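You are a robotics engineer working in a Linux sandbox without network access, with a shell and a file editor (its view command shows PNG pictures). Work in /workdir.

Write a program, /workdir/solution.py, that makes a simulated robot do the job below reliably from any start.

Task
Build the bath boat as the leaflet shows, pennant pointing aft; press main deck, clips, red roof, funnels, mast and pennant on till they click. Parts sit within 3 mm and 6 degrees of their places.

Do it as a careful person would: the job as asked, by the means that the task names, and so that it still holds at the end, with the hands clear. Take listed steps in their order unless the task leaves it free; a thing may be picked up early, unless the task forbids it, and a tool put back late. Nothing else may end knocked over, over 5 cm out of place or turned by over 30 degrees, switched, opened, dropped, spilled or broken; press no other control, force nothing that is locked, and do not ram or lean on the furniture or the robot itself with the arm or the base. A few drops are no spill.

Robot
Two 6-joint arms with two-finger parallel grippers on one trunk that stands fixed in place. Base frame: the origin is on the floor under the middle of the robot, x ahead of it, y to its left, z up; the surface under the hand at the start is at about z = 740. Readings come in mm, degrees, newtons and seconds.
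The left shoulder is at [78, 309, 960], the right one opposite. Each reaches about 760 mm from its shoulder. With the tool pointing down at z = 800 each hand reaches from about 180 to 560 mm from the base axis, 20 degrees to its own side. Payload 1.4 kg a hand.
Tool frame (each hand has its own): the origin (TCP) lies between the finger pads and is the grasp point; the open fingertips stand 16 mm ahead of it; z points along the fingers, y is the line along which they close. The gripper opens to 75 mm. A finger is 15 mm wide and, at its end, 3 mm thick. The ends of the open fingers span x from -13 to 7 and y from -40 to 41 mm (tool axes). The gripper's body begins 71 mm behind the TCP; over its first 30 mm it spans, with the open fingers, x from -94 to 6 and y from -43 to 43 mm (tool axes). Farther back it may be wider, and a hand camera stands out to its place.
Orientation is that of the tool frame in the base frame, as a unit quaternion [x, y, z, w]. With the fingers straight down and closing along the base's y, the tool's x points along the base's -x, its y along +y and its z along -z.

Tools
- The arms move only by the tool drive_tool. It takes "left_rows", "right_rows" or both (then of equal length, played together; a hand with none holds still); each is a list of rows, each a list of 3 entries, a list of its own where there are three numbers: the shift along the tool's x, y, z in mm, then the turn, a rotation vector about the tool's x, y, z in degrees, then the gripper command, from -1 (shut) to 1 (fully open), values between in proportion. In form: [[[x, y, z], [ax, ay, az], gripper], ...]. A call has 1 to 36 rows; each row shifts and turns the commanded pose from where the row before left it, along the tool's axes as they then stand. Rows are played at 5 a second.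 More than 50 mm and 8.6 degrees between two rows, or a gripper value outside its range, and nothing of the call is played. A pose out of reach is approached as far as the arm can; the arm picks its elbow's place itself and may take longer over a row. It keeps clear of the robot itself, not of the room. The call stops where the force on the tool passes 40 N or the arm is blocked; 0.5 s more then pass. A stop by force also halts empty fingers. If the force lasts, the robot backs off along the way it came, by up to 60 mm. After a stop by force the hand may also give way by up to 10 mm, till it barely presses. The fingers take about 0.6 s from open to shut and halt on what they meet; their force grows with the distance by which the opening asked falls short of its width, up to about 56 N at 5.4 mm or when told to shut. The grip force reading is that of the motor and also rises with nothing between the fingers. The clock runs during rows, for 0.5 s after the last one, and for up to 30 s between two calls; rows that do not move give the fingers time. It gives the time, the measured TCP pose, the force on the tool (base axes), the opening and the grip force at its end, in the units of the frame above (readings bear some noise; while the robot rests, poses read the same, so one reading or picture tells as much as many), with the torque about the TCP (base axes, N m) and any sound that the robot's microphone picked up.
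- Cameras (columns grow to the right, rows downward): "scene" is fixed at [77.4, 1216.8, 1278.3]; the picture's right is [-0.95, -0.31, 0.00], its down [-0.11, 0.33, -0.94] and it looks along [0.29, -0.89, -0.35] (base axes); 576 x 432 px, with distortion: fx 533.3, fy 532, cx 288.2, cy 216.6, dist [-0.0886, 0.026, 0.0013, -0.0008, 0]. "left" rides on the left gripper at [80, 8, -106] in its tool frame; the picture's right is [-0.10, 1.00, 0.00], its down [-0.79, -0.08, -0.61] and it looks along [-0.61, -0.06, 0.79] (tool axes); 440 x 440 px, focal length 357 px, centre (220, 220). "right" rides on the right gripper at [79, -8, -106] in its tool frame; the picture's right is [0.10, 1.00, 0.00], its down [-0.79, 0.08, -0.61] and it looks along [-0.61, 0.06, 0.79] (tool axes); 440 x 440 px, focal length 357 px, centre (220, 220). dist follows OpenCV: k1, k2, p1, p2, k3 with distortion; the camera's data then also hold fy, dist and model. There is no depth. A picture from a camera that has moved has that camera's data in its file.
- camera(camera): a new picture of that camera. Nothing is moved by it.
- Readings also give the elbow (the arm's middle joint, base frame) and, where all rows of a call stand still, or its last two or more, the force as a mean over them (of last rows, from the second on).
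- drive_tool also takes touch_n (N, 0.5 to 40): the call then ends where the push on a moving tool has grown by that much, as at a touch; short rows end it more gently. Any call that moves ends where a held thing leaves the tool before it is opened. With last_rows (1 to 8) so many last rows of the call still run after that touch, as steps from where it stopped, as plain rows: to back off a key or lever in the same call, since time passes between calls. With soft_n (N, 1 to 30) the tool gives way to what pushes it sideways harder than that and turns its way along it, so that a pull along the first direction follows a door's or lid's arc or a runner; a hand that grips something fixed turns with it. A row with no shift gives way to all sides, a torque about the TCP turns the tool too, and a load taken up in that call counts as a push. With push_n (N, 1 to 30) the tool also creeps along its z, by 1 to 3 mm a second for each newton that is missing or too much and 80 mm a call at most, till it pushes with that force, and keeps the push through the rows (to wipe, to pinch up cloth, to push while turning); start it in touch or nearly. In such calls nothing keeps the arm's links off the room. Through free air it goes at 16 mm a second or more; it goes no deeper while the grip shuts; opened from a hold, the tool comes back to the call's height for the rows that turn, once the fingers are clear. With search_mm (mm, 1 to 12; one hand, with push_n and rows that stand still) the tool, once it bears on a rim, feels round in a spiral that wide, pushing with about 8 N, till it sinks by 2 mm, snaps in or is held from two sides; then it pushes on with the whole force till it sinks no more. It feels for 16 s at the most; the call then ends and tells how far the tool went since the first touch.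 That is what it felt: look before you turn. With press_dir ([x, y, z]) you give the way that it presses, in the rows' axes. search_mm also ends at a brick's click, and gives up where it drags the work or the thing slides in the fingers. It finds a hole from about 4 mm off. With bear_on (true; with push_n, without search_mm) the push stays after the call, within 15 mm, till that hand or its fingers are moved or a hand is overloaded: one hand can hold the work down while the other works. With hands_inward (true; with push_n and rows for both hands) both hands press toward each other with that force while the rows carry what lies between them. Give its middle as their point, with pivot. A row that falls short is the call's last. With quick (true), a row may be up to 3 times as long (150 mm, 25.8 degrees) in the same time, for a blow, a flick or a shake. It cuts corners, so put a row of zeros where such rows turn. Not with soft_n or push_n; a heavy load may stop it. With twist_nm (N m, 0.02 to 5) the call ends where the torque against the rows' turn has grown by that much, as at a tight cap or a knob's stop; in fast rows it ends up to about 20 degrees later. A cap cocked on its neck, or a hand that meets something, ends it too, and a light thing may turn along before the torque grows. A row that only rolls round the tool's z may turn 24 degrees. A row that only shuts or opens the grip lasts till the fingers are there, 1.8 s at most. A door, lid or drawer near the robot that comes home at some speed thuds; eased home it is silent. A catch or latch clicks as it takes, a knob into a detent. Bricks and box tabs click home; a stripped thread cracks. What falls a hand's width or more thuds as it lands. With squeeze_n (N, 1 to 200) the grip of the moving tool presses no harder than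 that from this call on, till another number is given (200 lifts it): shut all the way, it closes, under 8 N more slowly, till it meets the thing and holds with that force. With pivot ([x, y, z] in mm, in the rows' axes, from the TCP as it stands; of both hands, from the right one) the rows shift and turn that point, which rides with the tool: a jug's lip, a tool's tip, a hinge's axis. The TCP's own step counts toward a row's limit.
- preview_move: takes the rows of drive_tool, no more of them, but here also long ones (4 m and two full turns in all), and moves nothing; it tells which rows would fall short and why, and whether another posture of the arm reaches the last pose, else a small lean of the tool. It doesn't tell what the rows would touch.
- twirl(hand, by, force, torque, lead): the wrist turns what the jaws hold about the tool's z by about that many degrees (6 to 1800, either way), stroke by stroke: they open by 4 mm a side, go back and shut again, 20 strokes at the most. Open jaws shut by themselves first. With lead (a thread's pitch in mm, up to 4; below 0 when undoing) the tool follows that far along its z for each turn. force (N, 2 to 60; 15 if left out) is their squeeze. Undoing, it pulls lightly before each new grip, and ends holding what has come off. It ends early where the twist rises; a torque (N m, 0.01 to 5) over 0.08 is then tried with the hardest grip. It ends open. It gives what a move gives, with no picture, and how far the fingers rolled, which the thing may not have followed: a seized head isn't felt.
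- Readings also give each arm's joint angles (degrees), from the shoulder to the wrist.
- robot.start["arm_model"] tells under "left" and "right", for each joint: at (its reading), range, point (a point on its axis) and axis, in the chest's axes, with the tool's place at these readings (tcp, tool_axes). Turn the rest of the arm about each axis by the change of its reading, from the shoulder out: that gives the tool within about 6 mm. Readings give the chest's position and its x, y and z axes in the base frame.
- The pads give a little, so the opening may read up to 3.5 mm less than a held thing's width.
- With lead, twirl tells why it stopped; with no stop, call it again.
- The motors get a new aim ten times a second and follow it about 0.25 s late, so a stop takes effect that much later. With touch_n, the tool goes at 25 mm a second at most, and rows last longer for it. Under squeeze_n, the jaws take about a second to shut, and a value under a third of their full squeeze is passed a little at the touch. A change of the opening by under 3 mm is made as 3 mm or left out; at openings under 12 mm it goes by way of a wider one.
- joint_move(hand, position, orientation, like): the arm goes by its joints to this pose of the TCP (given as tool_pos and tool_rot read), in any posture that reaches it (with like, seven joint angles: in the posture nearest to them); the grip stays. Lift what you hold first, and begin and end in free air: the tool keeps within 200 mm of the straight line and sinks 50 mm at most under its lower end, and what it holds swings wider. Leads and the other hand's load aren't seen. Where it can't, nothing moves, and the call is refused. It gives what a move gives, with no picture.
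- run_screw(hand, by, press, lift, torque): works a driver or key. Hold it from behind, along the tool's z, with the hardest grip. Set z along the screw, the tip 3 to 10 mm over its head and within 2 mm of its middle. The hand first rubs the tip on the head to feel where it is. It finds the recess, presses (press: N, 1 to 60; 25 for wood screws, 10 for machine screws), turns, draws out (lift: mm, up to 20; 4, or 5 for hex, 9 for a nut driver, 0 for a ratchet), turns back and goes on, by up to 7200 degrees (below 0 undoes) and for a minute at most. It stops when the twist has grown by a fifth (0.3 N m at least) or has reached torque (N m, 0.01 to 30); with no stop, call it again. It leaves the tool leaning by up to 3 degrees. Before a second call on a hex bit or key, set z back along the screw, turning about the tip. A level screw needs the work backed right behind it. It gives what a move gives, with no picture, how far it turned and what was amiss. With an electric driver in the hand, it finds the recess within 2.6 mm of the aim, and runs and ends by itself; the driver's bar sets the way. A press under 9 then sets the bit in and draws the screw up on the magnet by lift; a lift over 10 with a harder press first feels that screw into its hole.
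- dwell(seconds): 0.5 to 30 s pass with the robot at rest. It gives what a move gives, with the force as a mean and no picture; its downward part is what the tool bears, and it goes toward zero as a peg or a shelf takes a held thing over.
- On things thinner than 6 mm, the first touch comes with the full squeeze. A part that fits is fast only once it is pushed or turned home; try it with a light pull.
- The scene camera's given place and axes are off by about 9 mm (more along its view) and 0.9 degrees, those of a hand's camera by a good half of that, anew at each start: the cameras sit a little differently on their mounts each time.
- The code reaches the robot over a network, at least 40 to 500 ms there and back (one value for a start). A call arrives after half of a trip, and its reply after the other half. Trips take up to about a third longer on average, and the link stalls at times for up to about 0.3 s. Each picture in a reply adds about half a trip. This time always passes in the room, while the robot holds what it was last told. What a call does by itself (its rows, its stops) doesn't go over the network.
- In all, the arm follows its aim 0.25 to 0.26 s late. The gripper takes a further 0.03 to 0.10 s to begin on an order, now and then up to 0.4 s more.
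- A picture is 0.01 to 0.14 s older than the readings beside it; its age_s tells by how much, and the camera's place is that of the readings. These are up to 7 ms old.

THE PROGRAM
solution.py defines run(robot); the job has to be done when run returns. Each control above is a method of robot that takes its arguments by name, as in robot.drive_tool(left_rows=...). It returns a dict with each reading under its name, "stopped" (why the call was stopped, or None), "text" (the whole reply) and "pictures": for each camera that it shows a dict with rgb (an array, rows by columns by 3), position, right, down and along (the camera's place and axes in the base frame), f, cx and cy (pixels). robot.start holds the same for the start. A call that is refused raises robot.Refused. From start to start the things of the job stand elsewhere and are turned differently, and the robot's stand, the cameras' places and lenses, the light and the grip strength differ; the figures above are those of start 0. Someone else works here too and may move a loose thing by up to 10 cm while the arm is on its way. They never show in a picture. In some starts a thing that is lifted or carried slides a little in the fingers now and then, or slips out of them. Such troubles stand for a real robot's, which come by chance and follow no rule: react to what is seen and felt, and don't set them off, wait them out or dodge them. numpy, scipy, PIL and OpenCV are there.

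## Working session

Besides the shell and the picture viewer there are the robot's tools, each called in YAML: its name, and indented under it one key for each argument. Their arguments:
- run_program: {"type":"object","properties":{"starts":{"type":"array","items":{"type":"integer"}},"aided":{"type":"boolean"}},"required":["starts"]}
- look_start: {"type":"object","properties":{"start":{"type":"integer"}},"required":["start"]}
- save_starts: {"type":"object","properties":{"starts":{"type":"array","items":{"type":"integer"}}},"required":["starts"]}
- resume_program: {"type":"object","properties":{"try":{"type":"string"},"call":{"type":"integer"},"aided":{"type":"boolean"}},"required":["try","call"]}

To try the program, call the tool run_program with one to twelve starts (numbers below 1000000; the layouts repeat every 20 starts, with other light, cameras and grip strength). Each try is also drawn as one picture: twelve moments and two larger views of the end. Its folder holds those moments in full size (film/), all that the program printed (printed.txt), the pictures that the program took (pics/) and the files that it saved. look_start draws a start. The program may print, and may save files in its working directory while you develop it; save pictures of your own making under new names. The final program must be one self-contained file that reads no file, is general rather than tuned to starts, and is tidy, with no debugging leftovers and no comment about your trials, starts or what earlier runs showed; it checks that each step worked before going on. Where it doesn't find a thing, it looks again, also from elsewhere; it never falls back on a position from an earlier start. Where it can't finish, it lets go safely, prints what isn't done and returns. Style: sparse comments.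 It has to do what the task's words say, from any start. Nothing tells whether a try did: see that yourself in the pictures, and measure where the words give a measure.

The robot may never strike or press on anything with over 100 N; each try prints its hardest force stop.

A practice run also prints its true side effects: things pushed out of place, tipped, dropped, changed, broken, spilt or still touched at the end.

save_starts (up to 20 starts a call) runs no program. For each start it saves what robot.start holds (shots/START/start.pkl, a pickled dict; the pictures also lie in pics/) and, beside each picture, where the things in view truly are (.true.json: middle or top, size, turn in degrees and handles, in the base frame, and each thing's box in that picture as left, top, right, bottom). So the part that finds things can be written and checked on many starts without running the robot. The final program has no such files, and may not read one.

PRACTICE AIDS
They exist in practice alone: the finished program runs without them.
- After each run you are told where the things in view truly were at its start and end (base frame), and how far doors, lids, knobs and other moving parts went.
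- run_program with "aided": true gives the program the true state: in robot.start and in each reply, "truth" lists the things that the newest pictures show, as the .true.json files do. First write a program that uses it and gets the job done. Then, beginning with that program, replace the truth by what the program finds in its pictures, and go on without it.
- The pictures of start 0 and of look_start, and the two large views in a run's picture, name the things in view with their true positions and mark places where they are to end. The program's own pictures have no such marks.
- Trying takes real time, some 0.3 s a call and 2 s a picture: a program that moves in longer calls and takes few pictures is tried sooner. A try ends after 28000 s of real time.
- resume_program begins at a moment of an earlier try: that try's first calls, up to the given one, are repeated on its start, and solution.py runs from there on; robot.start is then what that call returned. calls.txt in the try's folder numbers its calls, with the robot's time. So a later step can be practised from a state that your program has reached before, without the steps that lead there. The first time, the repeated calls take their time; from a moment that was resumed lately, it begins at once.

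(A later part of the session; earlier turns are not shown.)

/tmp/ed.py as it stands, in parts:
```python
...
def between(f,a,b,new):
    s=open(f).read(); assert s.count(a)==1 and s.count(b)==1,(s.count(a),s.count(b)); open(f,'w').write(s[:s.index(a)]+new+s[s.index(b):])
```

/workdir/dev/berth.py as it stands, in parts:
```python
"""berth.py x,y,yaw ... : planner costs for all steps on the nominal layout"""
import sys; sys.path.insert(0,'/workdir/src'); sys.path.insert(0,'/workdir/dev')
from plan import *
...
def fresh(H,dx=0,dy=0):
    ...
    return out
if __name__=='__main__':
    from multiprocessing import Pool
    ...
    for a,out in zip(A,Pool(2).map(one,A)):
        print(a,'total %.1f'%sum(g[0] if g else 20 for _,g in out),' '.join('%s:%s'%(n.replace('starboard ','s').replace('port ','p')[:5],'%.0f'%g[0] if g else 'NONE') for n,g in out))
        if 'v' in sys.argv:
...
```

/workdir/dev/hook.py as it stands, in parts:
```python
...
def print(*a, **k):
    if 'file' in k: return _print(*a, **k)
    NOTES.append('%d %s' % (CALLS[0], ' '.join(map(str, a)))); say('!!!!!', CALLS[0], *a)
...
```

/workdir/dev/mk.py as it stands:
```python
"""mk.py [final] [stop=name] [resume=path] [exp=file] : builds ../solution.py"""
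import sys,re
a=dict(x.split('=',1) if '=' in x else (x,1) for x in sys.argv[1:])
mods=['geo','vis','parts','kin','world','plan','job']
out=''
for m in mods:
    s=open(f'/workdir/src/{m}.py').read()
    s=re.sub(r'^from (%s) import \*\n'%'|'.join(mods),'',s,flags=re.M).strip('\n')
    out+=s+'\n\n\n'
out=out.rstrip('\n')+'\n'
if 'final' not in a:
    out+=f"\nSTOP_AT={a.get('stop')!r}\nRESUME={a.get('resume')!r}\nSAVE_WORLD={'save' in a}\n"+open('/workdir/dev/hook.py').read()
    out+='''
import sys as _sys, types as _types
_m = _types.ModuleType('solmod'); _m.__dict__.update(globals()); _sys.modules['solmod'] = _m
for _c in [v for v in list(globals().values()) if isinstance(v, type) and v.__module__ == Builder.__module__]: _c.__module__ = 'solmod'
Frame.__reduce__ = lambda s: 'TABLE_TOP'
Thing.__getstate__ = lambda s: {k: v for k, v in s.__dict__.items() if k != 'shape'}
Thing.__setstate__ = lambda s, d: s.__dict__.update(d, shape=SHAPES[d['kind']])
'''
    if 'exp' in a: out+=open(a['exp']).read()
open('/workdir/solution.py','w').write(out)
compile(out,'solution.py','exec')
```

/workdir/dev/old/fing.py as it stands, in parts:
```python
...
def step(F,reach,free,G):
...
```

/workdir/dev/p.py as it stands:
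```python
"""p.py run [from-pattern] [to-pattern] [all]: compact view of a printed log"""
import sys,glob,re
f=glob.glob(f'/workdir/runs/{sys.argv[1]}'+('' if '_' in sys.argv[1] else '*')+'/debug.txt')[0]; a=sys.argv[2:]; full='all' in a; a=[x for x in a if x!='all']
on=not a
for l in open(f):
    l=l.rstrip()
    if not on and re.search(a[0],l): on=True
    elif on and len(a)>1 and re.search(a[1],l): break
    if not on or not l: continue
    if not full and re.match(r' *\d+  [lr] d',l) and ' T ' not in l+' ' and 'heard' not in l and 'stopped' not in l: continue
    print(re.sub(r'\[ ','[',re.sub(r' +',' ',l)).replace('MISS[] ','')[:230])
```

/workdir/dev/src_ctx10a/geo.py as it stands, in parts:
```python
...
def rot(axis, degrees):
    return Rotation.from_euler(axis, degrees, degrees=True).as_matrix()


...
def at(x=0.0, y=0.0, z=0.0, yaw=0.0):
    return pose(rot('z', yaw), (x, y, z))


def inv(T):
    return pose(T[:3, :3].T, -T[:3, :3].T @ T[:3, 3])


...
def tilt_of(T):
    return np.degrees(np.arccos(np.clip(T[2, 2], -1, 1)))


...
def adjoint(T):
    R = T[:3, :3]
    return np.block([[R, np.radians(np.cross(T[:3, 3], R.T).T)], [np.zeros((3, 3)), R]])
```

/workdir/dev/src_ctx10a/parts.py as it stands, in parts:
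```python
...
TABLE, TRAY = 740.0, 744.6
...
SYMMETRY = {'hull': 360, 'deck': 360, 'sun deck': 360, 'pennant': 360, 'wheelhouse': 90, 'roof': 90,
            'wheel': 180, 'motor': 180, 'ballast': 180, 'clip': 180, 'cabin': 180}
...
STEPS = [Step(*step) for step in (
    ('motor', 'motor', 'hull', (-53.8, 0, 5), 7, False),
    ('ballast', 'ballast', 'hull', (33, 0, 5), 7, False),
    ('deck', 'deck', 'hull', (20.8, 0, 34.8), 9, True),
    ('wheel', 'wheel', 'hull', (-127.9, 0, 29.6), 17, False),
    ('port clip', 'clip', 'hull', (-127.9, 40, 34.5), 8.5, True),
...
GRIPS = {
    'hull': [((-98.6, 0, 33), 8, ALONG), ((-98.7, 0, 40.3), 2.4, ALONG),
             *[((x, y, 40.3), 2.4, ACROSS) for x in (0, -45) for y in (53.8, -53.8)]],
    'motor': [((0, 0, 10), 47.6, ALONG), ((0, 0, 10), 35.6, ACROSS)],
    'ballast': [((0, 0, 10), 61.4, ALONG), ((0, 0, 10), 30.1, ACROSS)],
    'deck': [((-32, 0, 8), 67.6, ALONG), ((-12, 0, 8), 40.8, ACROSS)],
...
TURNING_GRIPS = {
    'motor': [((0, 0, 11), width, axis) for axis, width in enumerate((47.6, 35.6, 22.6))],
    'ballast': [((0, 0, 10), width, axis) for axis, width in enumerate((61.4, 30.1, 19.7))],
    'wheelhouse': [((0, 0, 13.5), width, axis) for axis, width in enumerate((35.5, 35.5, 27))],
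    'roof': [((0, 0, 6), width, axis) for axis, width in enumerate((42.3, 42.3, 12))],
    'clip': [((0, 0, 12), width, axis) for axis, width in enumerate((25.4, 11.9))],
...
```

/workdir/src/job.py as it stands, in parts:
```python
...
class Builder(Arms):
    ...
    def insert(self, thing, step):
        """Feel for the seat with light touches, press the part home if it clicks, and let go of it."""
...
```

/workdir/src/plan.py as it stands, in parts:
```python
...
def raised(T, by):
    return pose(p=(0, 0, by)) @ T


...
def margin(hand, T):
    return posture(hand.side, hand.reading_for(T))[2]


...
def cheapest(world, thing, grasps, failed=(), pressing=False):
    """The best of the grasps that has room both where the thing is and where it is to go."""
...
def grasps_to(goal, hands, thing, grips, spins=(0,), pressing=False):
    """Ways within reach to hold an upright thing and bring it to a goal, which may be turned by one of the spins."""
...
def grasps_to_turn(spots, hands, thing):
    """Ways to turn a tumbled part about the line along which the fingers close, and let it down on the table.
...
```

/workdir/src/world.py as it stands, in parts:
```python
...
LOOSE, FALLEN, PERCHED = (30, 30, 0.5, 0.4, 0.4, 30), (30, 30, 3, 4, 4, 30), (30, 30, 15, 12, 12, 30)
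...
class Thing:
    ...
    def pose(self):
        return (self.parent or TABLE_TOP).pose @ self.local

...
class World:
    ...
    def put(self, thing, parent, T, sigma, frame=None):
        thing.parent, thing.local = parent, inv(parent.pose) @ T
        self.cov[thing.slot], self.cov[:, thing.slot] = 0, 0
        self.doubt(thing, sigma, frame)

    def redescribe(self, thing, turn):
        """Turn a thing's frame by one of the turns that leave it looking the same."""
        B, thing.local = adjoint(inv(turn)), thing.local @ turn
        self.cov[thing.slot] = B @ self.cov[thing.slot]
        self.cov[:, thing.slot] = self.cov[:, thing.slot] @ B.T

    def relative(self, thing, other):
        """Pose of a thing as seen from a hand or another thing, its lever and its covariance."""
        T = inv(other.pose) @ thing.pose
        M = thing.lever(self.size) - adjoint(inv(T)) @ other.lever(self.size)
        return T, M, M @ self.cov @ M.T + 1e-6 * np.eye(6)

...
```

```bash
cd /workdir; export OMP_NUM_THREADS=1 OPENBLAS_NUM_THREADS=1; cat > /tmp/e1.py <<'EOF'
import sys; sys.path.insert(0,'/workdir/dev'); from ed import *
between('job','''        twins = [at(yaw=yaw)''','''            plans += [grasps_to(at(*spot''','''        spins = (0,) if step.kind in SYMMETRY or 'sailor' in step.kind else (0, 30, -30, 60, -60)
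        if tilt_of(thing.pose) > 45 and thing.kind in TURNING_GRIPS:
            plans = [grasps_to_turn(spots, self.hands, thing)]
        else:
            self.world.align(thing, goal)
            plans = [grasps_to(goal, self.hands, thing, grips, spins, step.clicks)]
''')
between('world','    def redescribe(','    def relative(','''    def align(self, thing, goal):
        """Of the frames in which a part looks the same, take the one that is turned least from a goal."""
        twins = [at(yaw=yaw) @ pose(rot('y', roll)) for yaw in range(0, 360, SYMMETRY.get(thing.kind, 90))
                 for roll in range(0, 360, 60 if thing.kind == 'wheel' else 360)]
        turn = max(twins, key=lambda turn: np.trace(inv(goal) @ thing.pose @ turn))
        B, thing.local = adjoint(inv(turn)), thing.local @ turn
        self.cov[thing.slot] = B @ self.cov[thing.slot]
        self.cov[:, thing.slot] = self.cov[:, thing.slot] @ B.T

''')
EOF
python3 /tmp/e1.py; sed -n '/def way_to_fetch/,/def fetch/p' src/job.py
cat > dev/plan_all.py <<'EOF'
"""plan_all.py : planner feasibility on the nominal layout with tray shifts"""
import sys; sys.path.insert(0,'/workdir/src'); sys.path.insert(0,'/workdir/dev')
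from berth import *
def one(a):
    x,y,yaw,dx,dy=a; W=fresh(at(x,y,TABLE,yaw),dx,dy); named={'hull':W.hull}; out=[]
    for st,t in zip(STEPS,W.things[1:]):
        goal=named[st.base].pose@at(*st.place); spins=(0,) if st.kind in SYMMETRY or 'sailor' in st.kind else (0,30,-30,60,-60)
        W.align(t,goal)
        g=cheapest(W,t,grasps_to(goal,W.hands.values(),t,GRIPS[t.kind],spins,st.clicks),(),st.clicks)
        out.append((st.name,g and (g.cost,min(margin(g.hand,raised(T@g.hold,by)) for T in (t.pose,g.goal) for by in (0,45)),g.spin)))
        W.put(t,named[st.base],goal,LOOSE); named[st.name]=t
    return out
if __name__=='__main__':
    from multiprocessing import Pool
    A=[(list(map(float,a.split(',')))+[0,0])[:5] for a in sys.argv[1:]]
    for a,out in zip(A,Pool(2).map(one,A)):
        print(a,' '.join('%s:%s'%(n.replace('starboard ','s').replace('port ','p')[:5],'%.0f/%.0f%s'%(g[0],g[1],'*'*bool(g[2])) if g else 'NONE') for n,g in out))
EOF
python3 dev/plan_all.py 355,45,-90,0,0 355,45,-90,20,15 355,45,-90,20,-15 355,45,-90,-20,0 380,80,-81,15,0 330,10,-99,15,0
```

```text
    def way_to_fetch(self, thing, step):
        """A grasp that serves to fit a part; where it lies badly for that, one that serves to lay it down better."""
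        goal, spots, grips = self.place_for(step), free_spots(self.world, thing), GRIPS[thing.kind]
        spins = (0,) if step.kind in SYMMETRY or 'sailor' in step.kind else (0, 30, -30, 60, -60)
        if tilt_of(thing.pose) > 45 and thing.kind in TURNING_GRIPS:
            plans = [grasps_to_turn(spots, self.hands, thing)]
        else:
            self.world.align(thing, goal)
            plans = [grasps_to(goal, self.hands, thing, grips, spins, step.clicks)]
            plans += [grasps_to(at(*spot, yaw_of(goal)) @ at(z=-thing.shape.V[:, 2].min()), self.hands, thing, grips,
                                (0, 60, -60)) for spot in spots if self.troubles and norm(spot - thing.centre) > 50]
        grasp = self.choose(thing, *plans, pressing=step.clicks)
        grasp.stopover = norm((grasp.goal - goal)[:3, 3]) > 1
        return grasp

    def fetch(self, thing, step):
[355.0, 45.0, -90.0, 0.0, 0.0] motor:4/45 balla:4/38 deck:5/20 wheel:1/44 pclip:6/34 sclip:6/24 cabin:7/16 sun d:5/21 life :6/13 wheel:6/32 roof:8/33 orang:3/32 green:5/32 blue :5/19 mast:3/37 pfunn:6/33 sfunn:5/30 penna:4/30 pcrow:4/27 scrow:4/33
[355.0, 45.0, -90.0, 20.0, 15.0] motor:4/42 balla:4/38 deck:7/20 wheel:2/42 pclip:6/23 sclip:6/24 cabin:7/15 sun d:6/20 life :7/8 wheel:7/28 roof:9/14 orang:3/32 green:5/32 blue :5/19 mast:4/36 pfunn:7/26 sfunn:5/37 penna:4/30 pcrow:4/27 scrow:4/33
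[355.0, 45.0, -90.0, 20.0, -15.0] motor:4/43 balla:4/38 deck:6/26 wheel:2/41 pclip:6/28 sclip:6/24 cabin:6/17 sun d:5/26 life :7/8 wheel:7/28 roof:10/12 orang:3/32 green:5/32 blue :5/19 mast:4/37 pfunn:7/28 sfunn:5/39 penna:4/30 pcrow:4/27 scrow:4/33
[355.0, 45.0, -90.0, -20.0, 0.0] motor:4/40 balla:4/38 deck:5/39 wheel:1/46 pclip:6/38 sclip:6/24 cabin:7/16 sun d:5/18 life :6/12 wheel:6/29 roof:7/30 orang:3/32 green:5/32 blue :5/19 mast:3/31 pfunn:4/11 sfunn:4/23 penna:4/30 pcrow:4/27 scrow:4/33
[380.0, 80.0, -81.0, 15.0, 0.0] motor:4/43 balla:4/38 deck:6/28 wheel:2/42 pclip:6/30 sclip:5/30 cabin:7/17 sun d:5/28 life :12/23* wheel:6/39 roof:9/18 orang:4/24 green:8/9 blue :6/8 mast:4/23 pfunn:7/32 sfunn:5/41 penna:5/22 pcrow:5/26 scrow:4/26
[330.0, 10.0, -99.0, 15.0, 0.0] motor:4/43 balla:4/37 deck:12/12 wheel:2/42 pclip:6/30 sclip:6/20 cabin:7/17 sun d:14/17 life :8/12 wheel:8/16 roof:9/18 orang:3/37 green:4/25 blue :4/31 mast:4/19 pfunn:7/32 sfunn:5/16 penna:4/34 pcrow:4/34 scrow:4/37
```

```bash
cd /workdir; python3 dev/mk.py; df -h /workdir | tail -1; du -sh runs
```

```text
/dev/vda        252G  5.8G   76G   8% /
4.1G	runs
```

run_program:
  starts: [54,55,56,57,58,59,60,61]

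```text
start 54: the program ran to its end; ended at 1097 s after 662 calls; force stops 0; side effects: none; picture: runs/044_start54/film.png
truly, at the start (base frame, mm): boat hull middle [517.0, 65.0, 762.0], turned -89.0 degrees; ballast weight middle [423.0, 450.0, 755.0], turned -90.0 degrees; clockwork motor middle [423.0, 365.0, 757.0], turned -90.0 degrees; paddle wheel middle [450.0, 272.0, 775.0], turned -90.0 degrees; saloon cabin middle [500.0, 450.0, 760.0], turned -90.0 degrees; sun deck middle [645.0, -170.0, 757.0], turned -90.0 degrees; wheelhouse middle [645.0, -265.0, 758.0], turned -90.0 degrees; life ring middle [570.0, -340.0, 749.0], turned -90.0 degrees; funnel crown middle [495.0, -150.0, 752.0], turned -90.0 degrees; funnel crown middle [495.0, -210.0, 752.0], turned -90.0 degrees; blue sailor middle [423.0, -330.0, 767.0], turned -90.0 degrees; green sailor middle [423.0, -160.0, 767.0], turned -90.0 degrees; orange sailor middle [423.0, -245.0, 767.0], turned -90.0 degrees; boat deck middle [627.0, 363.0, 755.0], turned -90.0 degrees; axle clip middle [530.0, 385.0, 756.0], turned -90.0 degrees; axle clip middle [530.0, 325.0, 756.0], turned -90.0 degrees
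truly, at the end (base frame, mm): boat hull middle [367.0, 50.0, 762.0], turned -88.0 degrees; paddle wheel middle [363.0, 176.0, 770.0], turned -88.0 degrees; saloon cabin middle [367.0, 61.0, 794.0], turned -88.0 degrees; sun deck middle [368.0, 61.0, 816.0], turned -88.0 degrees; wheelhouse middle [369.0, 41.0, 829.0], turned -89.0 degrees; life ring middle [366.0, 83.0, 820.0], turned -88.0 degrees; funnel crown middle [341.0, -6.0, 842.0], turned -88.0 degrees; funnel crown middle [397.0, -4.0, 842.0], turned -87.0 degrees; blue sailor middle [336.0, 125.0, 801.0], turned -89.0 degrees; green sailor middle [392.0, 127.0, 801.0], turned -86.0 degrees; orange sailor middle [371.0, -37.0, 801.0], turned -89.0 degrees; boat deck middle [368.0, 29.0, 785.0], turned -88.0 degrees; axle clip middle [402.0, 179.0, 784.0], turned -87.0 degrees; axle clip middle [322.0, 175.0, 784.0], turned -88.0 degrees; wheelhouse roof middle [369.0, 41.0, 843.0], turned -89.0 degrees; funnel middle [341.0, -6.0, 812.0], turned -88.0 degrees
97 moved ['deck 3[-29.6   2.1   0.3]']
97 Trouble: the deck is not where it was
257 Trouble: the right hand is held up
270 Trouble: the right hand is held up
293 slip sun deck [ 1.   0.  -0.4  1.1  4.2  0.3]
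662 The boat is built.
named 21 calls 662 looks 193 real 1332 cpu 177

start 55: the program ran to its end; ended at 1040 s after 686 calls; force stops 0; side effects: none; picture: runs/044_start55/film.png
truly, at the start (base frame, mm): boat hull middle [526.0, 52.0, 762.0], turned -93.0 degrees; ballast weight middle [422.0, 447.0, 755.0], turned -90.0 degrees; clockwork motor middle [422.0, 362.0, 757.0], turned -90.0 degrees; paddle wheel middle [449.0, 269.0, 775.0], turned -90.0 degrees; saloon cabin middle [499.0, 447.0, 760.0], turned -90.0 degrees; sun deck middle [644.0, -173.0, 757.0], turned -90.0 degrees; wheelhouse middle [645.0, -268.0, 758.0], turned -90.0 degrees; life ring middle [570.0, -343.0, 749.0], turned -90.0 degrees; funnel crown middle [494.0, -153.0, 752.0], turned -90.0 degrees; funnel crown middle [494.0, -213.0, 752.0], turned -90.0 degrees; blue sailor middle [422.0, -334.0, 767.0], turned -90.0 degrees; green sailor middle [422.0, -164.0, 767.0], turned -90.0 degrees; orange sailor middle [422.0, -249.0, 767.0], turned -90.0 degrees; boat deck middle [626.0, 360.0, 755.0], turned -90.0 degrees; axle clip middle [529.0, 382.0, 756.0], turned -90.0 degrees; axle clip middle [529.0, 322.0, 756.0], turned -90.0 degrees
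truly, at the end (base frame, mm): boat hull middle [369.0, 43.0, 762.0], turned -90.0 degrees; paddle wheel middle [368.0, 171.0, 770.0], turned -89.0 degrees; saloon cabin middle [370.0, 54.0, 794.0], turned -90.0 degrees; sun deck middle [370.0, 55.0, 816.0], turned -90.0 degrees; wheelhouse middle [371.0, 35.0, 829.0], turned -90.0 degrees; life ring middle [370.0, 77.0, 820.0], turned -90.0 degrees; funnel crown middle [341.0, -11.0, 842.0], turned -90.0 degrees; funnel crown middle [397.0, -11.0, 842.0], turned -90.0 degrees; blue sailor middle [341.0, 120.0, 801.0], turned -91.0 degrees; green sailor middle [397.0, 119.0, 801.0], turned -90.0 degrees; orange sailor middle [370.0, -43.0, 801.0], turned -91.0 degrees; boat deck middle [369.0, 22.0, 785.0], turned -90.0 degrees; axle clip middle [329.0, 171.0, 784.0], turned -90.0 degrees; axle clip middle [409.0, 171.0, 784.0], turned -89.0 degrees; wheelhouse roof middle [371.0, 35.0, 843.0], turned -91.0 degrees; funnel middle [341.0, -11.0, 812.0], turned -90.0 degrees
51 moved ['clip 5[-98.4 666.3   0. ]']
686 The boat is built.
named 21 calls 686 looks 200 real 1272 cpu 170

start 56: the program ran to its end; ended at 328 s after 246 calls; force stops 0; side effects: none; picture: runs/044_start56/film.png
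truly, at the start (base frame, mm): boat hull middle [518.0, 57.0, 762.0], turned -90.0 degrees; ballast weight middle [405.0, 449.0, 755.0], turned -89.0 degrees; clockwork motor middle [406.0, 364.0, 757.0], turned -89.0 degrees; paddle wheel middle [434.0, 272.0, 775.0], turned -89.0 degrees; saloon cabin middle [482.0, 450.0, 760.0], turned -89.0 degrees; sun deck middle [634.0, -169.0, 757.0], turned -89.0 degrees; wheelhouse middle [635.0, -264.0, 758.0], turned -89.0 degrees; life ring middle [561.0, -339.0, 749.0], turned -89.0 degrees; funnel crown middle [484.0, -150.0, 752.0], turned -89.0 degrees; funnel crown middle [484.0, -210.0, 752.0], turned -89.0 degrees; blue sailor middle [413.0, -331.0, 767.0], turned -89.0 degrees; green sailor middle [412.0, -161.0, 767.0], turned -89.0 degrees; orange sailor middle [412.0, -246.0, 767.0], turned -89.0 degrees; boat deck middle [610.0, 365.0, 755.0], turned -89.0 degrees; axle clip middle [513.0, 385.0, 756.0], turned -89.0 degrees; axle clip middle [513.0, 325.0, 756.0], turned -89.0 degrees
truly, at the end (base frame, mm): boat hull middle [356.0, 50.0, 762.0], turned -89.0 degrees; paddle wheel middle [353.0, 177.0, 770.0], turned -88.0 degrees; saloon cabin middle [482.0, 450.0, 760.0], turned -89.0 degrees; sun deck middle [634.0, -169.0, 757.0], turned -89.0 degrees; wheelhouse middle [635.0, -264.0, 758.0], turned -89.0 degrees; life ring middle [561.0, -339.0, 749.0], turned -89.0 degrees; funnel crown middle [484.0, -150.0, 752.0], turned -89.0 degrees; funnel crown middle [484.0, -210.0, 752.0], turned -89.0 degrees; blue sailor middle [413.0, -331.0, 767.0], turned -89.0 degrees; green sailor middle [412.0, -161.0, 767.0], turned -89.0 degrees; orange sailor middle [412.0, -246.0, 767.0], turned -89.0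 degrees; boat deck middle [356.0, 29.0, 785.0], turned -89.0 degrees; axle clip middle [513.0, 385.0, 756.0], turned -89.0 degrees; axle clip middle [488.0, 124.0, 749.0], turned -90.0 degrees; wheelhouse roof middle [636.0, -339.0, 751.0], turned -89.0 degrees; funnel middle [559.0, -149.0, 778.0], turned -89.0 degrees
39 Trouble: the hull is not where it was
70 slip motor [-0.7  0.   0.4 -0.1  3.5  0.1]
185 Trouble: the right hand is held up
192 Trouble: the right hand is held up
199 Trouble: the right hand is held up
206 Trouble: the right hand is held up
214 Trouble: the right hand is held up
222 Trouble: the right hand is held up
230 Trouble: the right hand is held up
246 Not fitted: port clip, starboard clip, cabin, sun deck, life ring, wheelhouse, roof, orange sailor, green sailor, blue sailor, mast, por
named 5 calls 246 looks 79 real 404 cpu 63

start 57: the program ran to its end; ended at 1125 s after 682 calls; force stops 0; side effects: none; picture: runs/044_start57/film.png
truly, at the start (base frame, mm): boat hull middle [561.0, 54.0, 762.0], turned -83.0 degrees; ballast weight middle [423.0, 450.0, 755.0], turned -90.0 degrees; clockwork motor middle [423.0, 365.0, 757.0], turned -90.0 degrees; paddle wheel middle [450.0, 272.0, 775.0], turned -90.0 degrees; saloon cabin middle [500.0, 450.0, 760.0], turned -90.0 degrees; sun deck middle [645.0, -170.0, 757.0], turned -90.0 degrees; wheelhouse middle [645.0, -265.0, 758.0], turned -90.0 degrees; life ring middle [570.0, -340.0, 749.0], turned -90.0 degrees; funnel crown middle [495.0, -150.0, 752.0], turned -90.0 degrees; funnel crown middle [495.0, -210.0, 752.0], turned -90.0 degrees; blue sailor middle [423.0, -330.0, 767.0], turned -90.0 degrees; green sailor middle [423.0, -160.0, 767.0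], turned -90.0 degrees; orange sailor middle [423.0, -245.0, 767.0], turned -90.0 degrees; boat deck middle [627.0, 363.0, 755.0], turned -90.0 degrees; axle clip middle [530.0, 385.0, 756.0], turned -90.0 degrees; axle clip middle [530.0, 325.0, 756.0], turned -90.0 degrees
truly, at the end (base frame, mm): boat hull middle [357.0, 44.0, 762.0], turned -88.0 degrees; paddle wheel middle [353.0, 172.0, 770.0], turned -88.0 degrees; saloon cabin middle [357.0, 56.0, 794.0], turned -88.0 degrees; sun deck middle [358.0, 56.0, 816.0], turned -88.0 degrees; wheelhouse middle [359.0, 36.0, 829.0], turned -88.0 degrees; life ring middle [357.0, 78.0, 820.0], turned -118.0 degrees; funnel crown middle [387.0, -9.0, 842.0], turned -88.0 degrees; funnel crown middle [331.0, -11.0, 842.0], turned -76.0 degrees; blue sailor middle [327.0, 119.0, 801.0], turned -88.0 degrees; green sailor middle [382.0, 121.0, 801.0], turned -87.0 degrees; orange sailor middle [360.0, -42.0, 801.0], turned -88.0 degrees; boat deck middle [358.0, 23.0, 785.0], turned -88.0 degrees; axle clip middle [313.0, 171.0, 784.0], turned -88.0 degrees; wheelhouse roof middle [359.0, 36.0, 843.0], turned -88.0 degrees; funnel middle [331.0, -11.0, 812.0], turned -88.0 degrees; funnel middle [387.0, -9.0, 812.0], turned -88.0 degrees
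56 slip motor [-0.9 -0.3  0.2  1.2  3.1  0.2]
85 stop stopped in row 5 (left hand): the held thing left the tool; the comman
85 Trouble: the ballast slipped out of the fingers
89 moved ['cabin 7[28.2 -2.1  0.1]', 'ballast 2[ 57.8  46.6  42.8]']
91 moved ['ballast 2[  6.4 -10.7   9.5]']
93 moved ['ballast 2[  7.   20.7  10.5]']
95 moved ['ballast 2[  4.6   3.3  10.2]']
650 Trouble: the crown is not where it was
653 moved ['crown 19[ 87.  -48.3  -0.3]']
682 The boat is built.
named 21 calls 682 looks 202 real 1454 cpu 289

start 58: the program ran to its end; ended at 2053 s after 500 calls; force stops 0; side effects: none; picture: runs/044_start58/film.png
truly, at the start (base frame, mm): boat hull middle [514.0, 57.0, 762.0], turned -86.0 degrees; ballast weight middle [438.0, 450.0, 755.0], turned -91.0 degrees; clockwork motor middle [437.0, 365.0, 757.0], turned -91.0 degrees; paddle wheel middle [463.0, 272.0, 775.0], turned -91.0 degrees; saloon cabin middle [515.0, 449.0, 760.0], turned -91.0 degrees; sun deck middle [653.0, -173.0, 757.0], turned -91.0 degrees; wheelhouse middle [652.0, -268.0, 758.0], turned -91.0 degrees; life ring middle [577.0, -342.0, 749.0], turned -91.0 degrees; funnel crown middle [504.0, -151.0, 752.0], turned -91.0 degrees; funnel crown middle [503.0, -211.0, 752.0], turned -91.0 degrees; blue sailor middle [429.0, -331.0, 767.0], turned -91.0 degrees; green sailor middle [431.0, -161.0, 767.0], turned -91.0 degrees; orange sailor middle [430.0, -246.0, 767.0], turned -91.0 degrees; boat deck middle [641.0, 361.0, 755.0], turned -91.0 degrees; axle clip middle [544.0, 383.0, 756.0], turned -91.0 degrees; axle clip middle [544.0, 323.0, 756.0], turned -91.0 degrees
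truly, at the end (base frame, mm): boat hull middle [371.0, 45.0, 762.0], turned -89.0 degrees; ballast weight middle [372.0, 11.0, 755.0], turned -88.0 degrees; clockwork motor middle [370.0, 98.0, 757.0], turned -89.0 degrees; paddle wheel middle [463.0, 272.0, 775.0], turned -91.0 degrees; saloon cabin middle [515.0, 449.0, 760.0], turned -91.0 degrees; sun deck middle [653.0, -173.0, 757.0], turned -91.0 degrees; wheelhouse middle [652.0, -268.0, 758.0], turned -91.0 degrees; life ring middle [577.0, -342.0, 749.0], turned -91.0 degrees; funnel crown middle [504.0, -151.0, 752.0], turned -91.0 degrees; funnel crown middle [503.0, -211.0, 752.0], turned -91.0 degrees; blue sailor middle [429.0, -331.0, 767.0], turned -91.0 degrees; green sailor middle [431.0, -161.0, 767.0], turned -91.0 degrees; orange sailor middle [430.0, -246.0, 767.0], turned -91.0 degrees; boat deck middle [308.0, 389.0, 750.0], turned 90.0 degrees; axle clip middle [544.0, 383.0, 756.0], turned -91.0 degrees; axle clip middle [544.0, 323.0, 756.0], turned -91.0 degrees
55 slip motor [-0.4  0.   0.4  0.2  3.7 -0. ]
111 stop stopped in row 5 (left hand): the held thing left the tool; the comman
111 Trouble: the deck slipped out of the fingers
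216 Trouble: the deck is not to be seen
319 Trouble: the deck is not to be seen
422 Trouble: the deck is not to be seen
459 moved ['deck 3[ 4.8  4.6  9.9]']
462 moved ['deck 3[ 61.4  40.1  10.9]']
465 moved ['deck 3[ 61.2  40.   10.8]']
475 Trouble: the hull is not where it was
481 Trouble: the hull is not where it was
487 slip deck [ 0.9  0.   3.   0.4 -2.1 -0.3]
487 Trouble: the hull is not where it was
500 Not fitted: deck, wheel, port clip, starboard clip, cabin, sun deck, life ring, wheelhouse, roof, orange sailor, green sailor, blue sail
named 3 calls 500 looks 206 real 2410 cpu 1180

start 59: the program ran to its end; ended at 1109 s after 745 calls; force stops 0; side effects: none; picture: runs/044_start59/film.png
truly, at the start (base frame, mm): boat hull middle [516.0, 52.0, 762.0], turned -90.0 degrees; ballast weight middle [424.0, 448.0, 755.0], turned -89.0 degrees; clockwork motor middle [425.0, 363.0, 757.0], turned -89.0 degrees; paddle wheel middle [454.0, 271.0, 775.0], turned -89.0 degrees; saloon cabin middle [501.0, 449.0, 760.0], turned -89.0 degrees; sun deck middle [655.0, -168.0, 757.0], turned -89.0 degrees; wheelhouse middle [657.0, -263.0, 758.0], turned -89.0 degrees; life ring middle [583.0, -340.0, 749.0], turned -89.0 degrees; funnel crown middle [505.0, -151.0, 752.0], turned -89.0 degrees; funnel crown middle [506.0, -211.0, 752.0], turned -89.0 degrees; blue sailor middle [435.0, -332.0, 767.0], turned -89.0 degrees; green sailor middle [433.0, -162.0, 767.0], turned -89.0 degrees; orange sailor middle [434.0, -247.0, 767.0], turned -89.0 degrees; boat deck middle [630.0, 365.0, 755.0], turned -89.0 degrees; axle clip middle [532.0, 385.0, 756.0], turned -89.0 degrees; axle clip middle [533.0, 325.0, 756.0], turned -89.0 degrees
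truly, at the end (base frame, mm): boat hull middle [365.0, 52.0, 762.0], turned -91.0 degrees; paddle wheel middle [368.0, 179.0, 770.0], turned -91.0 degrees; saloon cabin middle [366.0, 62.0, 794.0], turned -91.0 degrees; sun deck middle [366.0, 62.0, 816.0], turned -91.0 degrees; wheelhouse middle [366.0, 41.0, 829.0], turned -91.0 degrees; life ring middle [367.0, 84.0, 820.0], turned -91.0 degrees; funnel crown middle [336.0, -2.0, 842.0], turned -91.0 degrees; funnel crown middle [392.0, -3.0, 842.0], turned -91.0 degrees; blue sailor middle [339.0, 128.0, 801.0], turned -91.0 degrees; green sailor middle [394.0, 128.0, 801.0], turned -86.0 degrees; orange sailor middle [363.0, -35.0, 801.0], turned -90.0 degrees; boat deck middle [364.0, 31.0, 785.0], turned -91.0 degrees; axle clip middle [327.0, 180.0, 784.0], turned -91.0 degrees; axle clip middle [407.0, 179.0, 784.0], turned -90.0 degrees; wheelhouse roof middle [366.0, 41.0, 843.0], turned -90.0 degrees; funnel middle [336.0, -2.0, 812.0], turned -92.0 degrees
190 heard pop
213 Trouble: the port clip is not home
745 The boat is built.
named 21 calls 745 looks 201 real 1373 cpu 176

start 60: the program ran to its end; ended at 906 s after 643 calls; force stops 0; side effects: none; picture: runs/044_start60/film.png
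truly, at the start (base frame, mm): boat hull middle [522.0, 53.0, 762.0], turned -91.0 degrees; ballast weight middle [423.0, 450.0, 755.0], turned -90.0 degrees; clockwork motor middle [423.0, 365.0, 757.0], turned -90.0 degrees; paddle wheel middle [450.0, 272.0, 775.0], turned -90.0 degrees; saloon cabin middle [500.0, 450.0, 760.0], turned -90.0 degrees; sun deck middle [645.0, -170.0, 757.0], turned -90.0 degrees; wheelhouse middle [645.0, -265.0, 758.0], turned -90.0 degrees; life ring middle [570.0, -340.0, 749.0], turned -90.0 degrees; funnel crown middle [495.0, -150.0, 752.0], turned -90.0 degrees; funnel crown middle [495.0, -210.0, 752.0], turned -90.0 degrees; blue sailor middle [423.0, -330.0, 767.0], turned -90.0 degrees; green sailor middle [423.0, -160.0, 767.0], turned -90.0 degrees; orange sailor middle [423.0, -245.0, 767.0], turned -90.0 degrees; boat deck middle [627.0, 363.0, 755.0], turned -90.0 degrees; axle clip middle [530.0, 385.0, 756.0], turned -90.0 degrees; axle clip middle [530.0, 325.0, 756.0], turned -90.0 degrees
truly, at the end (base frame, mm): boat hull middle [365.0, 44.0, 762.0], turned -89.0 degrees; paddle wheel middle [362.0, 170.0, 770.0], turned -89.0 degrees; saloon cabin middle [365.0, 54.0, 794.0], turned -89.0 degrees; sun deck middle [365.0, 54.0, 816.0], turned -89.0 degrees; wheelhouse middle [366.0, 35.0, 829.0], turned -89.0 degrees; life ring middle [365.0, 76.0, 820.0], turned -95.0 degrees; funnel crown middle [338.0, -11.0, 842.0], turned -89.0 degrees; funnel crown middle [394.0, -11.0, 842.0], turned -89.0 degrees; blue sailor middle [335.0, 120.0, 801.0], turned -89.0 degrees; green sailor middle [392.0, 121.0, 801.0], turned -88.0 degrees; orange sailor middle [366.0, -43.0, 801.0], turned -89.0 degrees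; boat deck middle [365.0, 23.0, 785.0], turned -89.0 degrees; axle clip middle [402.0, 172.0, 784.0], turned -88.0 degrees; axle clip middle [322.0, 170.0, 784.0], turned -89.0 degrees; wheelhouse roof middle [366.0, 35.0, 843.0], turned -89.0 degrees; funnel middle [337.0, -11.0, 812.0], turned -89.0 degrees
37 Trouble: the hull is not where it was
412 slip green sailor [-2.1  0.   1.2  0.3 -1.7 -0.1]
643 The boat is built.
named 21 calls 643 looks 190 real 1148 cpu 172

start 61: the program ran to its end; ended at 912 s after 630 calls; force stops 0; side effects: none; picture: runs/044_start61/film.png
truly, at the start (base frame, mm): boat hull middle [532.0, 59.0, 762.0], turned -88.0 degrees; ballast weight middle [423.0, 450.0, 755.0], turned -90.0 degrees; clockwork motor middle [423.0, 365.0, 757.0], turned -90.0 degrees; paddle wheel middle [450.0, 272.0, 775.0], turned -90.0 degrees; saloon cabin middle [500.0, 450.0, 760.0], turned -90.0 degrees; sun deck middle [645.0, -170.0, 757.0], turned -90.0 degrees; wheelhouse middle [645.0, -265.0, 758.0], turned -90.0 degrees; life ring middle [570.0, -340.0, 749.0], turned -90.0 degrees; funnel crown middle [495.0, -150.0, 752.0], turned -90.0 degrees; funnel crown middle [495.0, -210.0, 752.0], turned -90.0 degrees; blue sailor middle [423.0, -330.0, 767.0], turned -90.0 degrees; green sailor middle [423.0, -160.0, 767.0], turned -90.0 degrees; orange sailor middle [423.0, -245.0, 767.0], turned -90.0 degrees; boat deck middle [627.0, 363.0, 755.0], turned -90.0 degrees; axle clip middle [530.0, 385.0, 756.0], turned -90.0 degrees; axle clip middle [530.0, 325.0, 756.0], turned -90.0 degrees
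truly, at the end (base frame, mm): boat hull middle [361.0, 51.0, 762.0], turned -90.0 degrees; paddle wheel middle [362.0, 179.0, 770.0], turned -90.0 degrees; saloon cabin middle [361.0, 62.0, 794.0], turned -90.0 degrees; sun deck middle [361.0, 62.0, 816.0], turned -90.0 degrees; wheelhouse middle [362.0, 43.0, 829.0], turned -90.0 degrees; life ring middle [361.0, 85.0, 820.0], turned -89.0 degrees; funnel crown middle [333.0, -4.0, 842.0], turned -90.0 degrees; funnel crown middle [389.0, -4.0, 842.0], turned -90.0 degrees; blue sailor middle [334.0, 127.0, 801.0], turned -87.0 degrees; green sailor middle [390.0, 127.0, 801.0], turned -90.0 degrees; orange sailor middle [360.0, -35.0, 801.0], turned -90.0 degrees; boat deck middle [361.0, 30.0, 785.0], turned -90.0 degrees; axle clip middle [322.0, 178.0, 784.0], turned -90.0 degrees; axle clip middle [402.0, 178.0, 784.0], turned -89.0 degrees; wheelhouse roof middle [362.0, 43.0, 843.0], turned -90.0 degrees; funnel middle [389.0, -4.0, 812.0], turned -91.0 degrees
392 slip green sailor [-2.7 -0.   1.   0.3 -1.5 -0.1]
630 The boat is built.
named 21 calls 630 looks 186 real 1233 cpu 208
```

```bash
cd /workdir; python3 dev/p.py 044_start56 172 200 | cut -c1-200; echo; python3 dev/p.py 044_start54 248 275 | cut -c1-200
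```

```text
 26 LOOK#10 l cabin:81 clip:86 balla:75 clip:82 deck:64 FOUND['ballast 2', 'clip 6', 'clip 5', 'deck 3', 'cabin 7'] 2.8s
 28 LOOK#11 l deck:73 MOVED['deck 3[10.5 4. 0.2]'] 1.5s
 30 LOOK#12 l deck:75 0.2s
 32 LOOK#13 l deck:80 cabin:78 balla:66 clip:74 clip:78 hull:75 motor:76 wheel:72 FOUND['hull 0', 'motor 1', 'wheel 4'] 1.5s
 34 LOOK#14 l hull:72 funne:92 funne:92 0.4s
===== motor call 34 t 52.5
 grasp hull 0 left yaw 0 pitch 14 -> 15 spin 0 at [-98.6 0. 33. ] cost 2.0 thing [517.1 55.6 740.2] -89.8 down [0. 0. -1.] 0.1s
 36 LOOK#15 l hull:82 deck:87 0.2s
 39 LOOK#17+ l deck:86 MISS['hull 0'] 2.3s
!!!!! 39 Trouble: the hull is not where it was
===== motor call 39 t 58.0
 42 LOOK#18 l hull:74 sun:92 funne:87 funne:75 crown:55 FOUND['hull 0'] MOVED['hull 0[-67.1 9.1 0.3]'] 0.9s
 grasp hull 0 left yaw -1 pitch -1 -> 0 spin 0 at [-98.6 0. 33. ] cost 2.6 thing [450.4 64. 740.4] -90.7 down [0. 0. -1.] 0.1s
 44 LOOK#19 l hull:72 deck:97 wheel:75 0.6s
 46 LOOK#20 l hull:72 deck:80 wheel:74 0.3s
 49 LOOK#21 l hull:71 deck:88 wheel:85 0.4s
 52 l d[-0.5 0.2 -0.2] e F[2 0 1] o22.4 T
 56 LOOK#22 l hull:71 wheel:76 0.5s
 grasp motor 1 left yaw -1 pitch 0 -> 0 spin 0 at [0. 0. 10.] cost 3.6 thing [406.7 362.5 744.4] -90.6 down [-0. -0. -1.] 0.2s
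 58 LOOK#23 l deck:83 wheel:78 cabin:74 balla:83 motor:82 clip:83 clip:79 0.3s
 60 LOOK#24 l deck:92 wheel:78 cabin:81 balla:82 motor:84 clip:79 clip:75 0.2s
 63 LOOK#25 l wheel:73 motor:70 cabin:91 balla:71 clip:72 clip:73 0.3s
 66 LOOK#26 l motor:69 deck:97 wheel:72 cabin:85 balla:82 clip:82 clip:81 0.3s
 68 LOOK#27 l motor:62 hull:66 deck:90 wheel:75 sun:75 0.6s
 70 LOOK#28 l motor:73 hull:66 slip[-0.7 0. 0.4 -0.1 3.5 0.1] rel [-0.1 0.6 27.7 -3.3 0. -0.1] 0.6s
 72 LOOK#29 l motor:76 hull:70 rel [-2.7 -1. 10.7 -0.6 0.1 0.1] 0.6s
 78 l d[1. -1.1 -6.2] e[1.1 -0.8 1.3] F[0 0 1] o47.2 T rel [1. 0.4 2.4 -0.4 -0.1 -0.1]
 79 l d[-0.5 0.4 -3.2] e[0.5 -0.6 2.1] F[1 -1 5] o46.9 T rel [0.6 -0.1 -0.8 -0.4 0. -0.1]
 80 LOOK#30 l motor:73 hull:70 rel [0.4 0.1 -0.7 -0.5 -0. 0.1] 0.6s
 81 l d[0.4 0.2 0.3] e[0.4 0.2 0.5] F[-2 1 1] o46.9 T rel [0.1 0.5 -0.3 -0.6 0. 0. ]
 82 l d[-0.7 0.2 -1. ] e F[2 -1 -1] o62.0 T
 86 LOOK#31 l hull:67 motor:85 wheel:77 own[0.1 -1.6 -0.4 -3.9 0.1 -0. ] 0.6s
 PLACED motor [0.1 -1.6 -0.4 -3.9 0.1 -0. ] click False hull [353.4 49.4 740.4] -89.3
===== ballast call 86 t 116.1
 grasp ballast 2 left yaw 0 pitch 6 -> 5 spin 0 at [0. 0. 10.] cost 3.9 thing [406.7 449. 744.6] -89.7 down [-0. -0. -1.] 0.2s
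 88 LOOK#32 l deck:82 cabin:89 balla:76 wheel:86 clip:85 clip:86 0.2s
 90 LOOK#33 l deck:85 cabin:85 balla:78 clip:83 clip:79 0.3s
 93 LOOK#34 l deck:96 cabin:80 balla:77 clip:76 0.3s
 96 LOOK#35 l balla:79 deck:88 cabin:81 clip:81 clip:80 0.2s
 98 LOOK#36 l balla:92 hull:65 motor:72 funne:87 crown:93 green:72 0.5s
 100 LOOK#37 l balla:80 hull:72 motor:63 crown:86 rel [-3.2 -0.6 26.8 0.1 0. 0.4] 0.6s
 102 LOOK#38 l balla:91 hull:73 motor:54 rel [-1.6 1. 10.2 -0. 0.1 0.4] 0.6s
 105 l d[1.2 -0.7 -7.8] e[1.5 -0.2 0.4] F[0 0 0] o61.4 T rel [0.8 0.8 1.7 0. 0. 0.4]
 106 l d[-0.3 0.4 -2.1] e[1. -0.2 2.5] F[-2 2 7] o61.4 T rel [0.4 0.5 -0.4 -0.1 0. 0.2]
 107 LOOK#39 l balla:92 hull:69 motor:54 rel [0.5 0.5 -0.4 -0.3 0.1 0.5] 0.8s
 108 l d[0.4 -0.1 0.7] e[0.4 -0. 0.7] F[-3 3 2] o61.4 T rel [0.6 0.9 0.3 -0.3 0.1 0.4]
 109 l d[0.5 -0.6 -0.2] e F[-2 2 1] o74.9 T
 112 LOOK#40 l hull:67 motor:69 balla:91 funne:89 crown:91 own[1.2 -1.1 0.9 -1. 0.1 0.2] 0.5s
 PLACED ballast [1.2 -1.1 0.9 -1. 0.1 0.2] click False hull [353.7 50.3 740.5] -89.2
===== deck call 112 t 147.2
 grasp deck 3 left yaw 0 pitch 25 -> 25 spin 0 at [-32. 0. 8.] cost 4.7 thing [610.8 362.6 744.3] -89.7 down [0. -0. -1.] 0.0s
 114 LOOK#41 l deck:82 0.2s
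 116 LOOK#42 l deck:80 0.3s
 119 LOOK#43 l deck:79 0.4s
 123 LOOK#44 l deck:73 0.3s
 125 LOOK#45 l deck:73 hull:50 balla:87 motor:71 sun:87 funne:83 1.6s
 127 LOOK#46 l deck:75 hull:62 balla:76 motor:56 sun:78 funne:86 rel [-1.2 1.7 32.3 0.6 0. 0.2] 2.1s
 129 LOOK#47 l deck:77 hull:69 sun:82 funne:95 rel [-0.3 0.2 14. -0.2 0.1 0.6] 0.9s
 132 l d[0.2 -0.7 -8.2] e[0.2 -0.6 -0.4] F[1 -1 1] o67.3 T rel [1. -0.1 2.4 -0.1 -0. 0.5]
 133 l d[0.6 1.3 -1.7] e[0.8 0.6 3.7] F[-2 -1 13] o67.3 T rel [-0.4 0.5 0.6 0. 0.2 0.4]
 134 LOOK#48 l deck:69 hull:83 funne:76 rel [0.6 0.2 0.8 -0.2 0.1 0.1] 0.6s
 135 l d[-0.6 1.2 -0.1] e[10. -7.9 6.6] F[1 -2 14] o67.3 T rel [-0.7 -0.5 0.6 -0.2 0.3 -0.1]
 136 l d[0.2 -0.2 -0.5] e[13.1 -10. 8.2] F[-3 1 18] o67.3 T rel [-0.5 -0.3 0. -0.3 0.4 -0. ]
 137 l d[-1. 0.6 -1.4] e[15.3 -11.7 8.9] F[-3 1 17] o67.3 T rel [-1. -1.4 -1.3 -0.3 0.4 -0.3] {'heard': 'snap'}
 138 l d[1.4 -3. 1.7] e[1.4 -3.1 0.6] F[-2 2 3] o67.3 T rel [2.1 0.1 0.6 0. 0.1 -0.1]
 139 l d[0.3 0.2 0. ] e F[-2 2 2] o74.9 T
 142 LOOK#49 l hull:85 deck:75 sun:85 funne:89 0.6s
 PLACED deck [0.5 -0.1 -0.3 -0.2 0. 0. ] click True hull [355.4 47.8 740.5] -88.8
===== wheel call 142 t 191.3
 grasp wheel 4 left yaw 2 pitch 10 -> 10 spin 0 at [0. 0. 10.] cost 1.4 thing [435.5 270.2 773.7] -89.4 down [-0.2 -0. -1. ] 0.0s
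 144 LOOK#50 l hull:79 wheel:75 clip:58 clip:72 0.4s
 146 LOOK#51 l hull:70 wheel:80 clip:66 clip:81 0.8s
 149 LOOK#52 l hull:83 wheel:76 clip:76 clip:72 1.1s
 152 LOOK#53 l wheel:81 hull:74 clip:79 clip:56 1.0s
 154 LOOK#54 l wheel:83 hull:85 deck:70 clip:71 1.0s
 156 LOOK#55 l wheel:78 hull:66 deck:76 clip:67 rel [-0.1 0.3 38.2 0.3 -0.3 0.4] 1.6s
 158 LOOK#56 l wheel:80 hull:68 deck:77 clip:68 rel [-1.4 0.1 21.8 0. 0.1 0.5] 1.5s
 161 l d[-0.1 -0.4 -8.8] e[0.1 -0.1 -0.5] F[0 0 1] o1.7 T rel [0.6 0.1 10.4 0. 0.3 0.2]
 162 l d[0.5 0. -10.7] e[0.4 -0.2 2.8] F[-4 2 10] o1.7 T rel [0.6 0.6 -0.3 0. 0.4 0.1]
 163 LOOK#57 l wheel:83 hull:67 deck:75 clip:74 rel [0.4 1. -0. 0.2 0.1 0.3] 1.4s
 164 l d[0.2 -0. 0.6] e[0.3 0. 0.3] F[1 0 5] o1.7 T rel [0.4 1.3 0.6 0.3 0.2 0.2]
 165 l d[-0.4 -0.3 -0.2] e F[0 0 2] o16.5 T
 169 LOOK#58 l hull:81 deck:76 wheel:78 clip:69 own[0.4 0.2 0.5 0.1 0.8 0.2] 0.7s
 PLACED wheel [0.4 0.2 0.5 0.1 0.8 0.2] click False hull [355.6 48. 740.5] -89.0
===== port clip call 169 t 226.9
 grasp clip 6 left yaw 1 pitch 10 -> 10 spin 0 at [0. 3.5 10. ] cost 5.6 thing [515.3 323. 746.4] -89.3 down [0. -0. -1.] 0.5s
 171 LOOK#59 l cabin:89 clip:68 clip:90 0.8s
 173 LOOK#60 l cabin:87 clip:74 clip:90 1.1s
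 176 LOOK#61 l clip:74 clip:81 0.3s
 179 LOOK#62 l clip:89 cabin:72 clip:72 slip[-0.3 -0.1 -0.3 0. -0.8 -0.1] 0.3s
 181 LOOK#63 r hull:70 deck:76 green:68 funne:97 crown:93 0.7s
 183 LOOK#64 r hull:70 deck:67 sun:94 funne:92 green:65 crown:91 funne:90 0.9s
!!!!! 185 Trouble: the right hand is held up
===== port clip call 185 t 250.3
 188 LOOK#65 r hull:71 deck:79 green:73 funne:98 crown:93 crown:88 0.5s
 190 LOOK#66 r hull:72 deck:68 sun:92 funne:90 green:73 crown:91 funne:91 0.8s
!!!!! 192 Trouble: the right hand is held up
===== port clip call 192 t 257.6
 195 LOOK#67 r hull:70 deck:79 green:68 funne:97 crown:93 crown:90 0.6s
 197 LOOK#68 r hull:73 deck:67 sun:96 funne:88 green:68 crown:91 funne:90 0.8s
!!!!! 199 Trouble: the right hand is held up
===== port clip call 199 t 265.8

 250 LOOK#76 r sun:86 wheel:90 0.3s
 252 LOOK#77 r sun:76 wheel:92 funne:69 funne:72 0.4s
 255 LOOK#78 r funne:62 sun:66 funne:54 wheel:84 0.5s
!!!!! 257 Trouble: the right hand is held up
===== sun deck call 257 t 397.4
 grasp sun deck 8 right yaw 1 pitch 32 -> 29 spin 0 at [20. 0. 15.] cost 6.6 thing [644.6 -167.1 743.2] -89.2 down [0. -0. -1.] 0.2s
 260 LOOK#79 r sun:89 wheel:92 0.3s
 262 LOOK#80 r sun:78 wheel:92 funne:75 funne:75 0.3s
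 265 LOOK#81 r funne:68 sun:72 funne:56 wheel:88 0.4s
!!!!! 270 Trouble: the right hand is held up
===== sun deck call 270 t 417.5
 grasp sun deck 8 right yaw 0 pitch 32 -> 29 spin 0 at [20. 0. 15.] cost 8.6 thing [643.8 -167.3 743.3] -89.6 down [0. -0. -1.] 0.2s
 273 LOOK#82 r sun:89 wheel:91 0.3s
```

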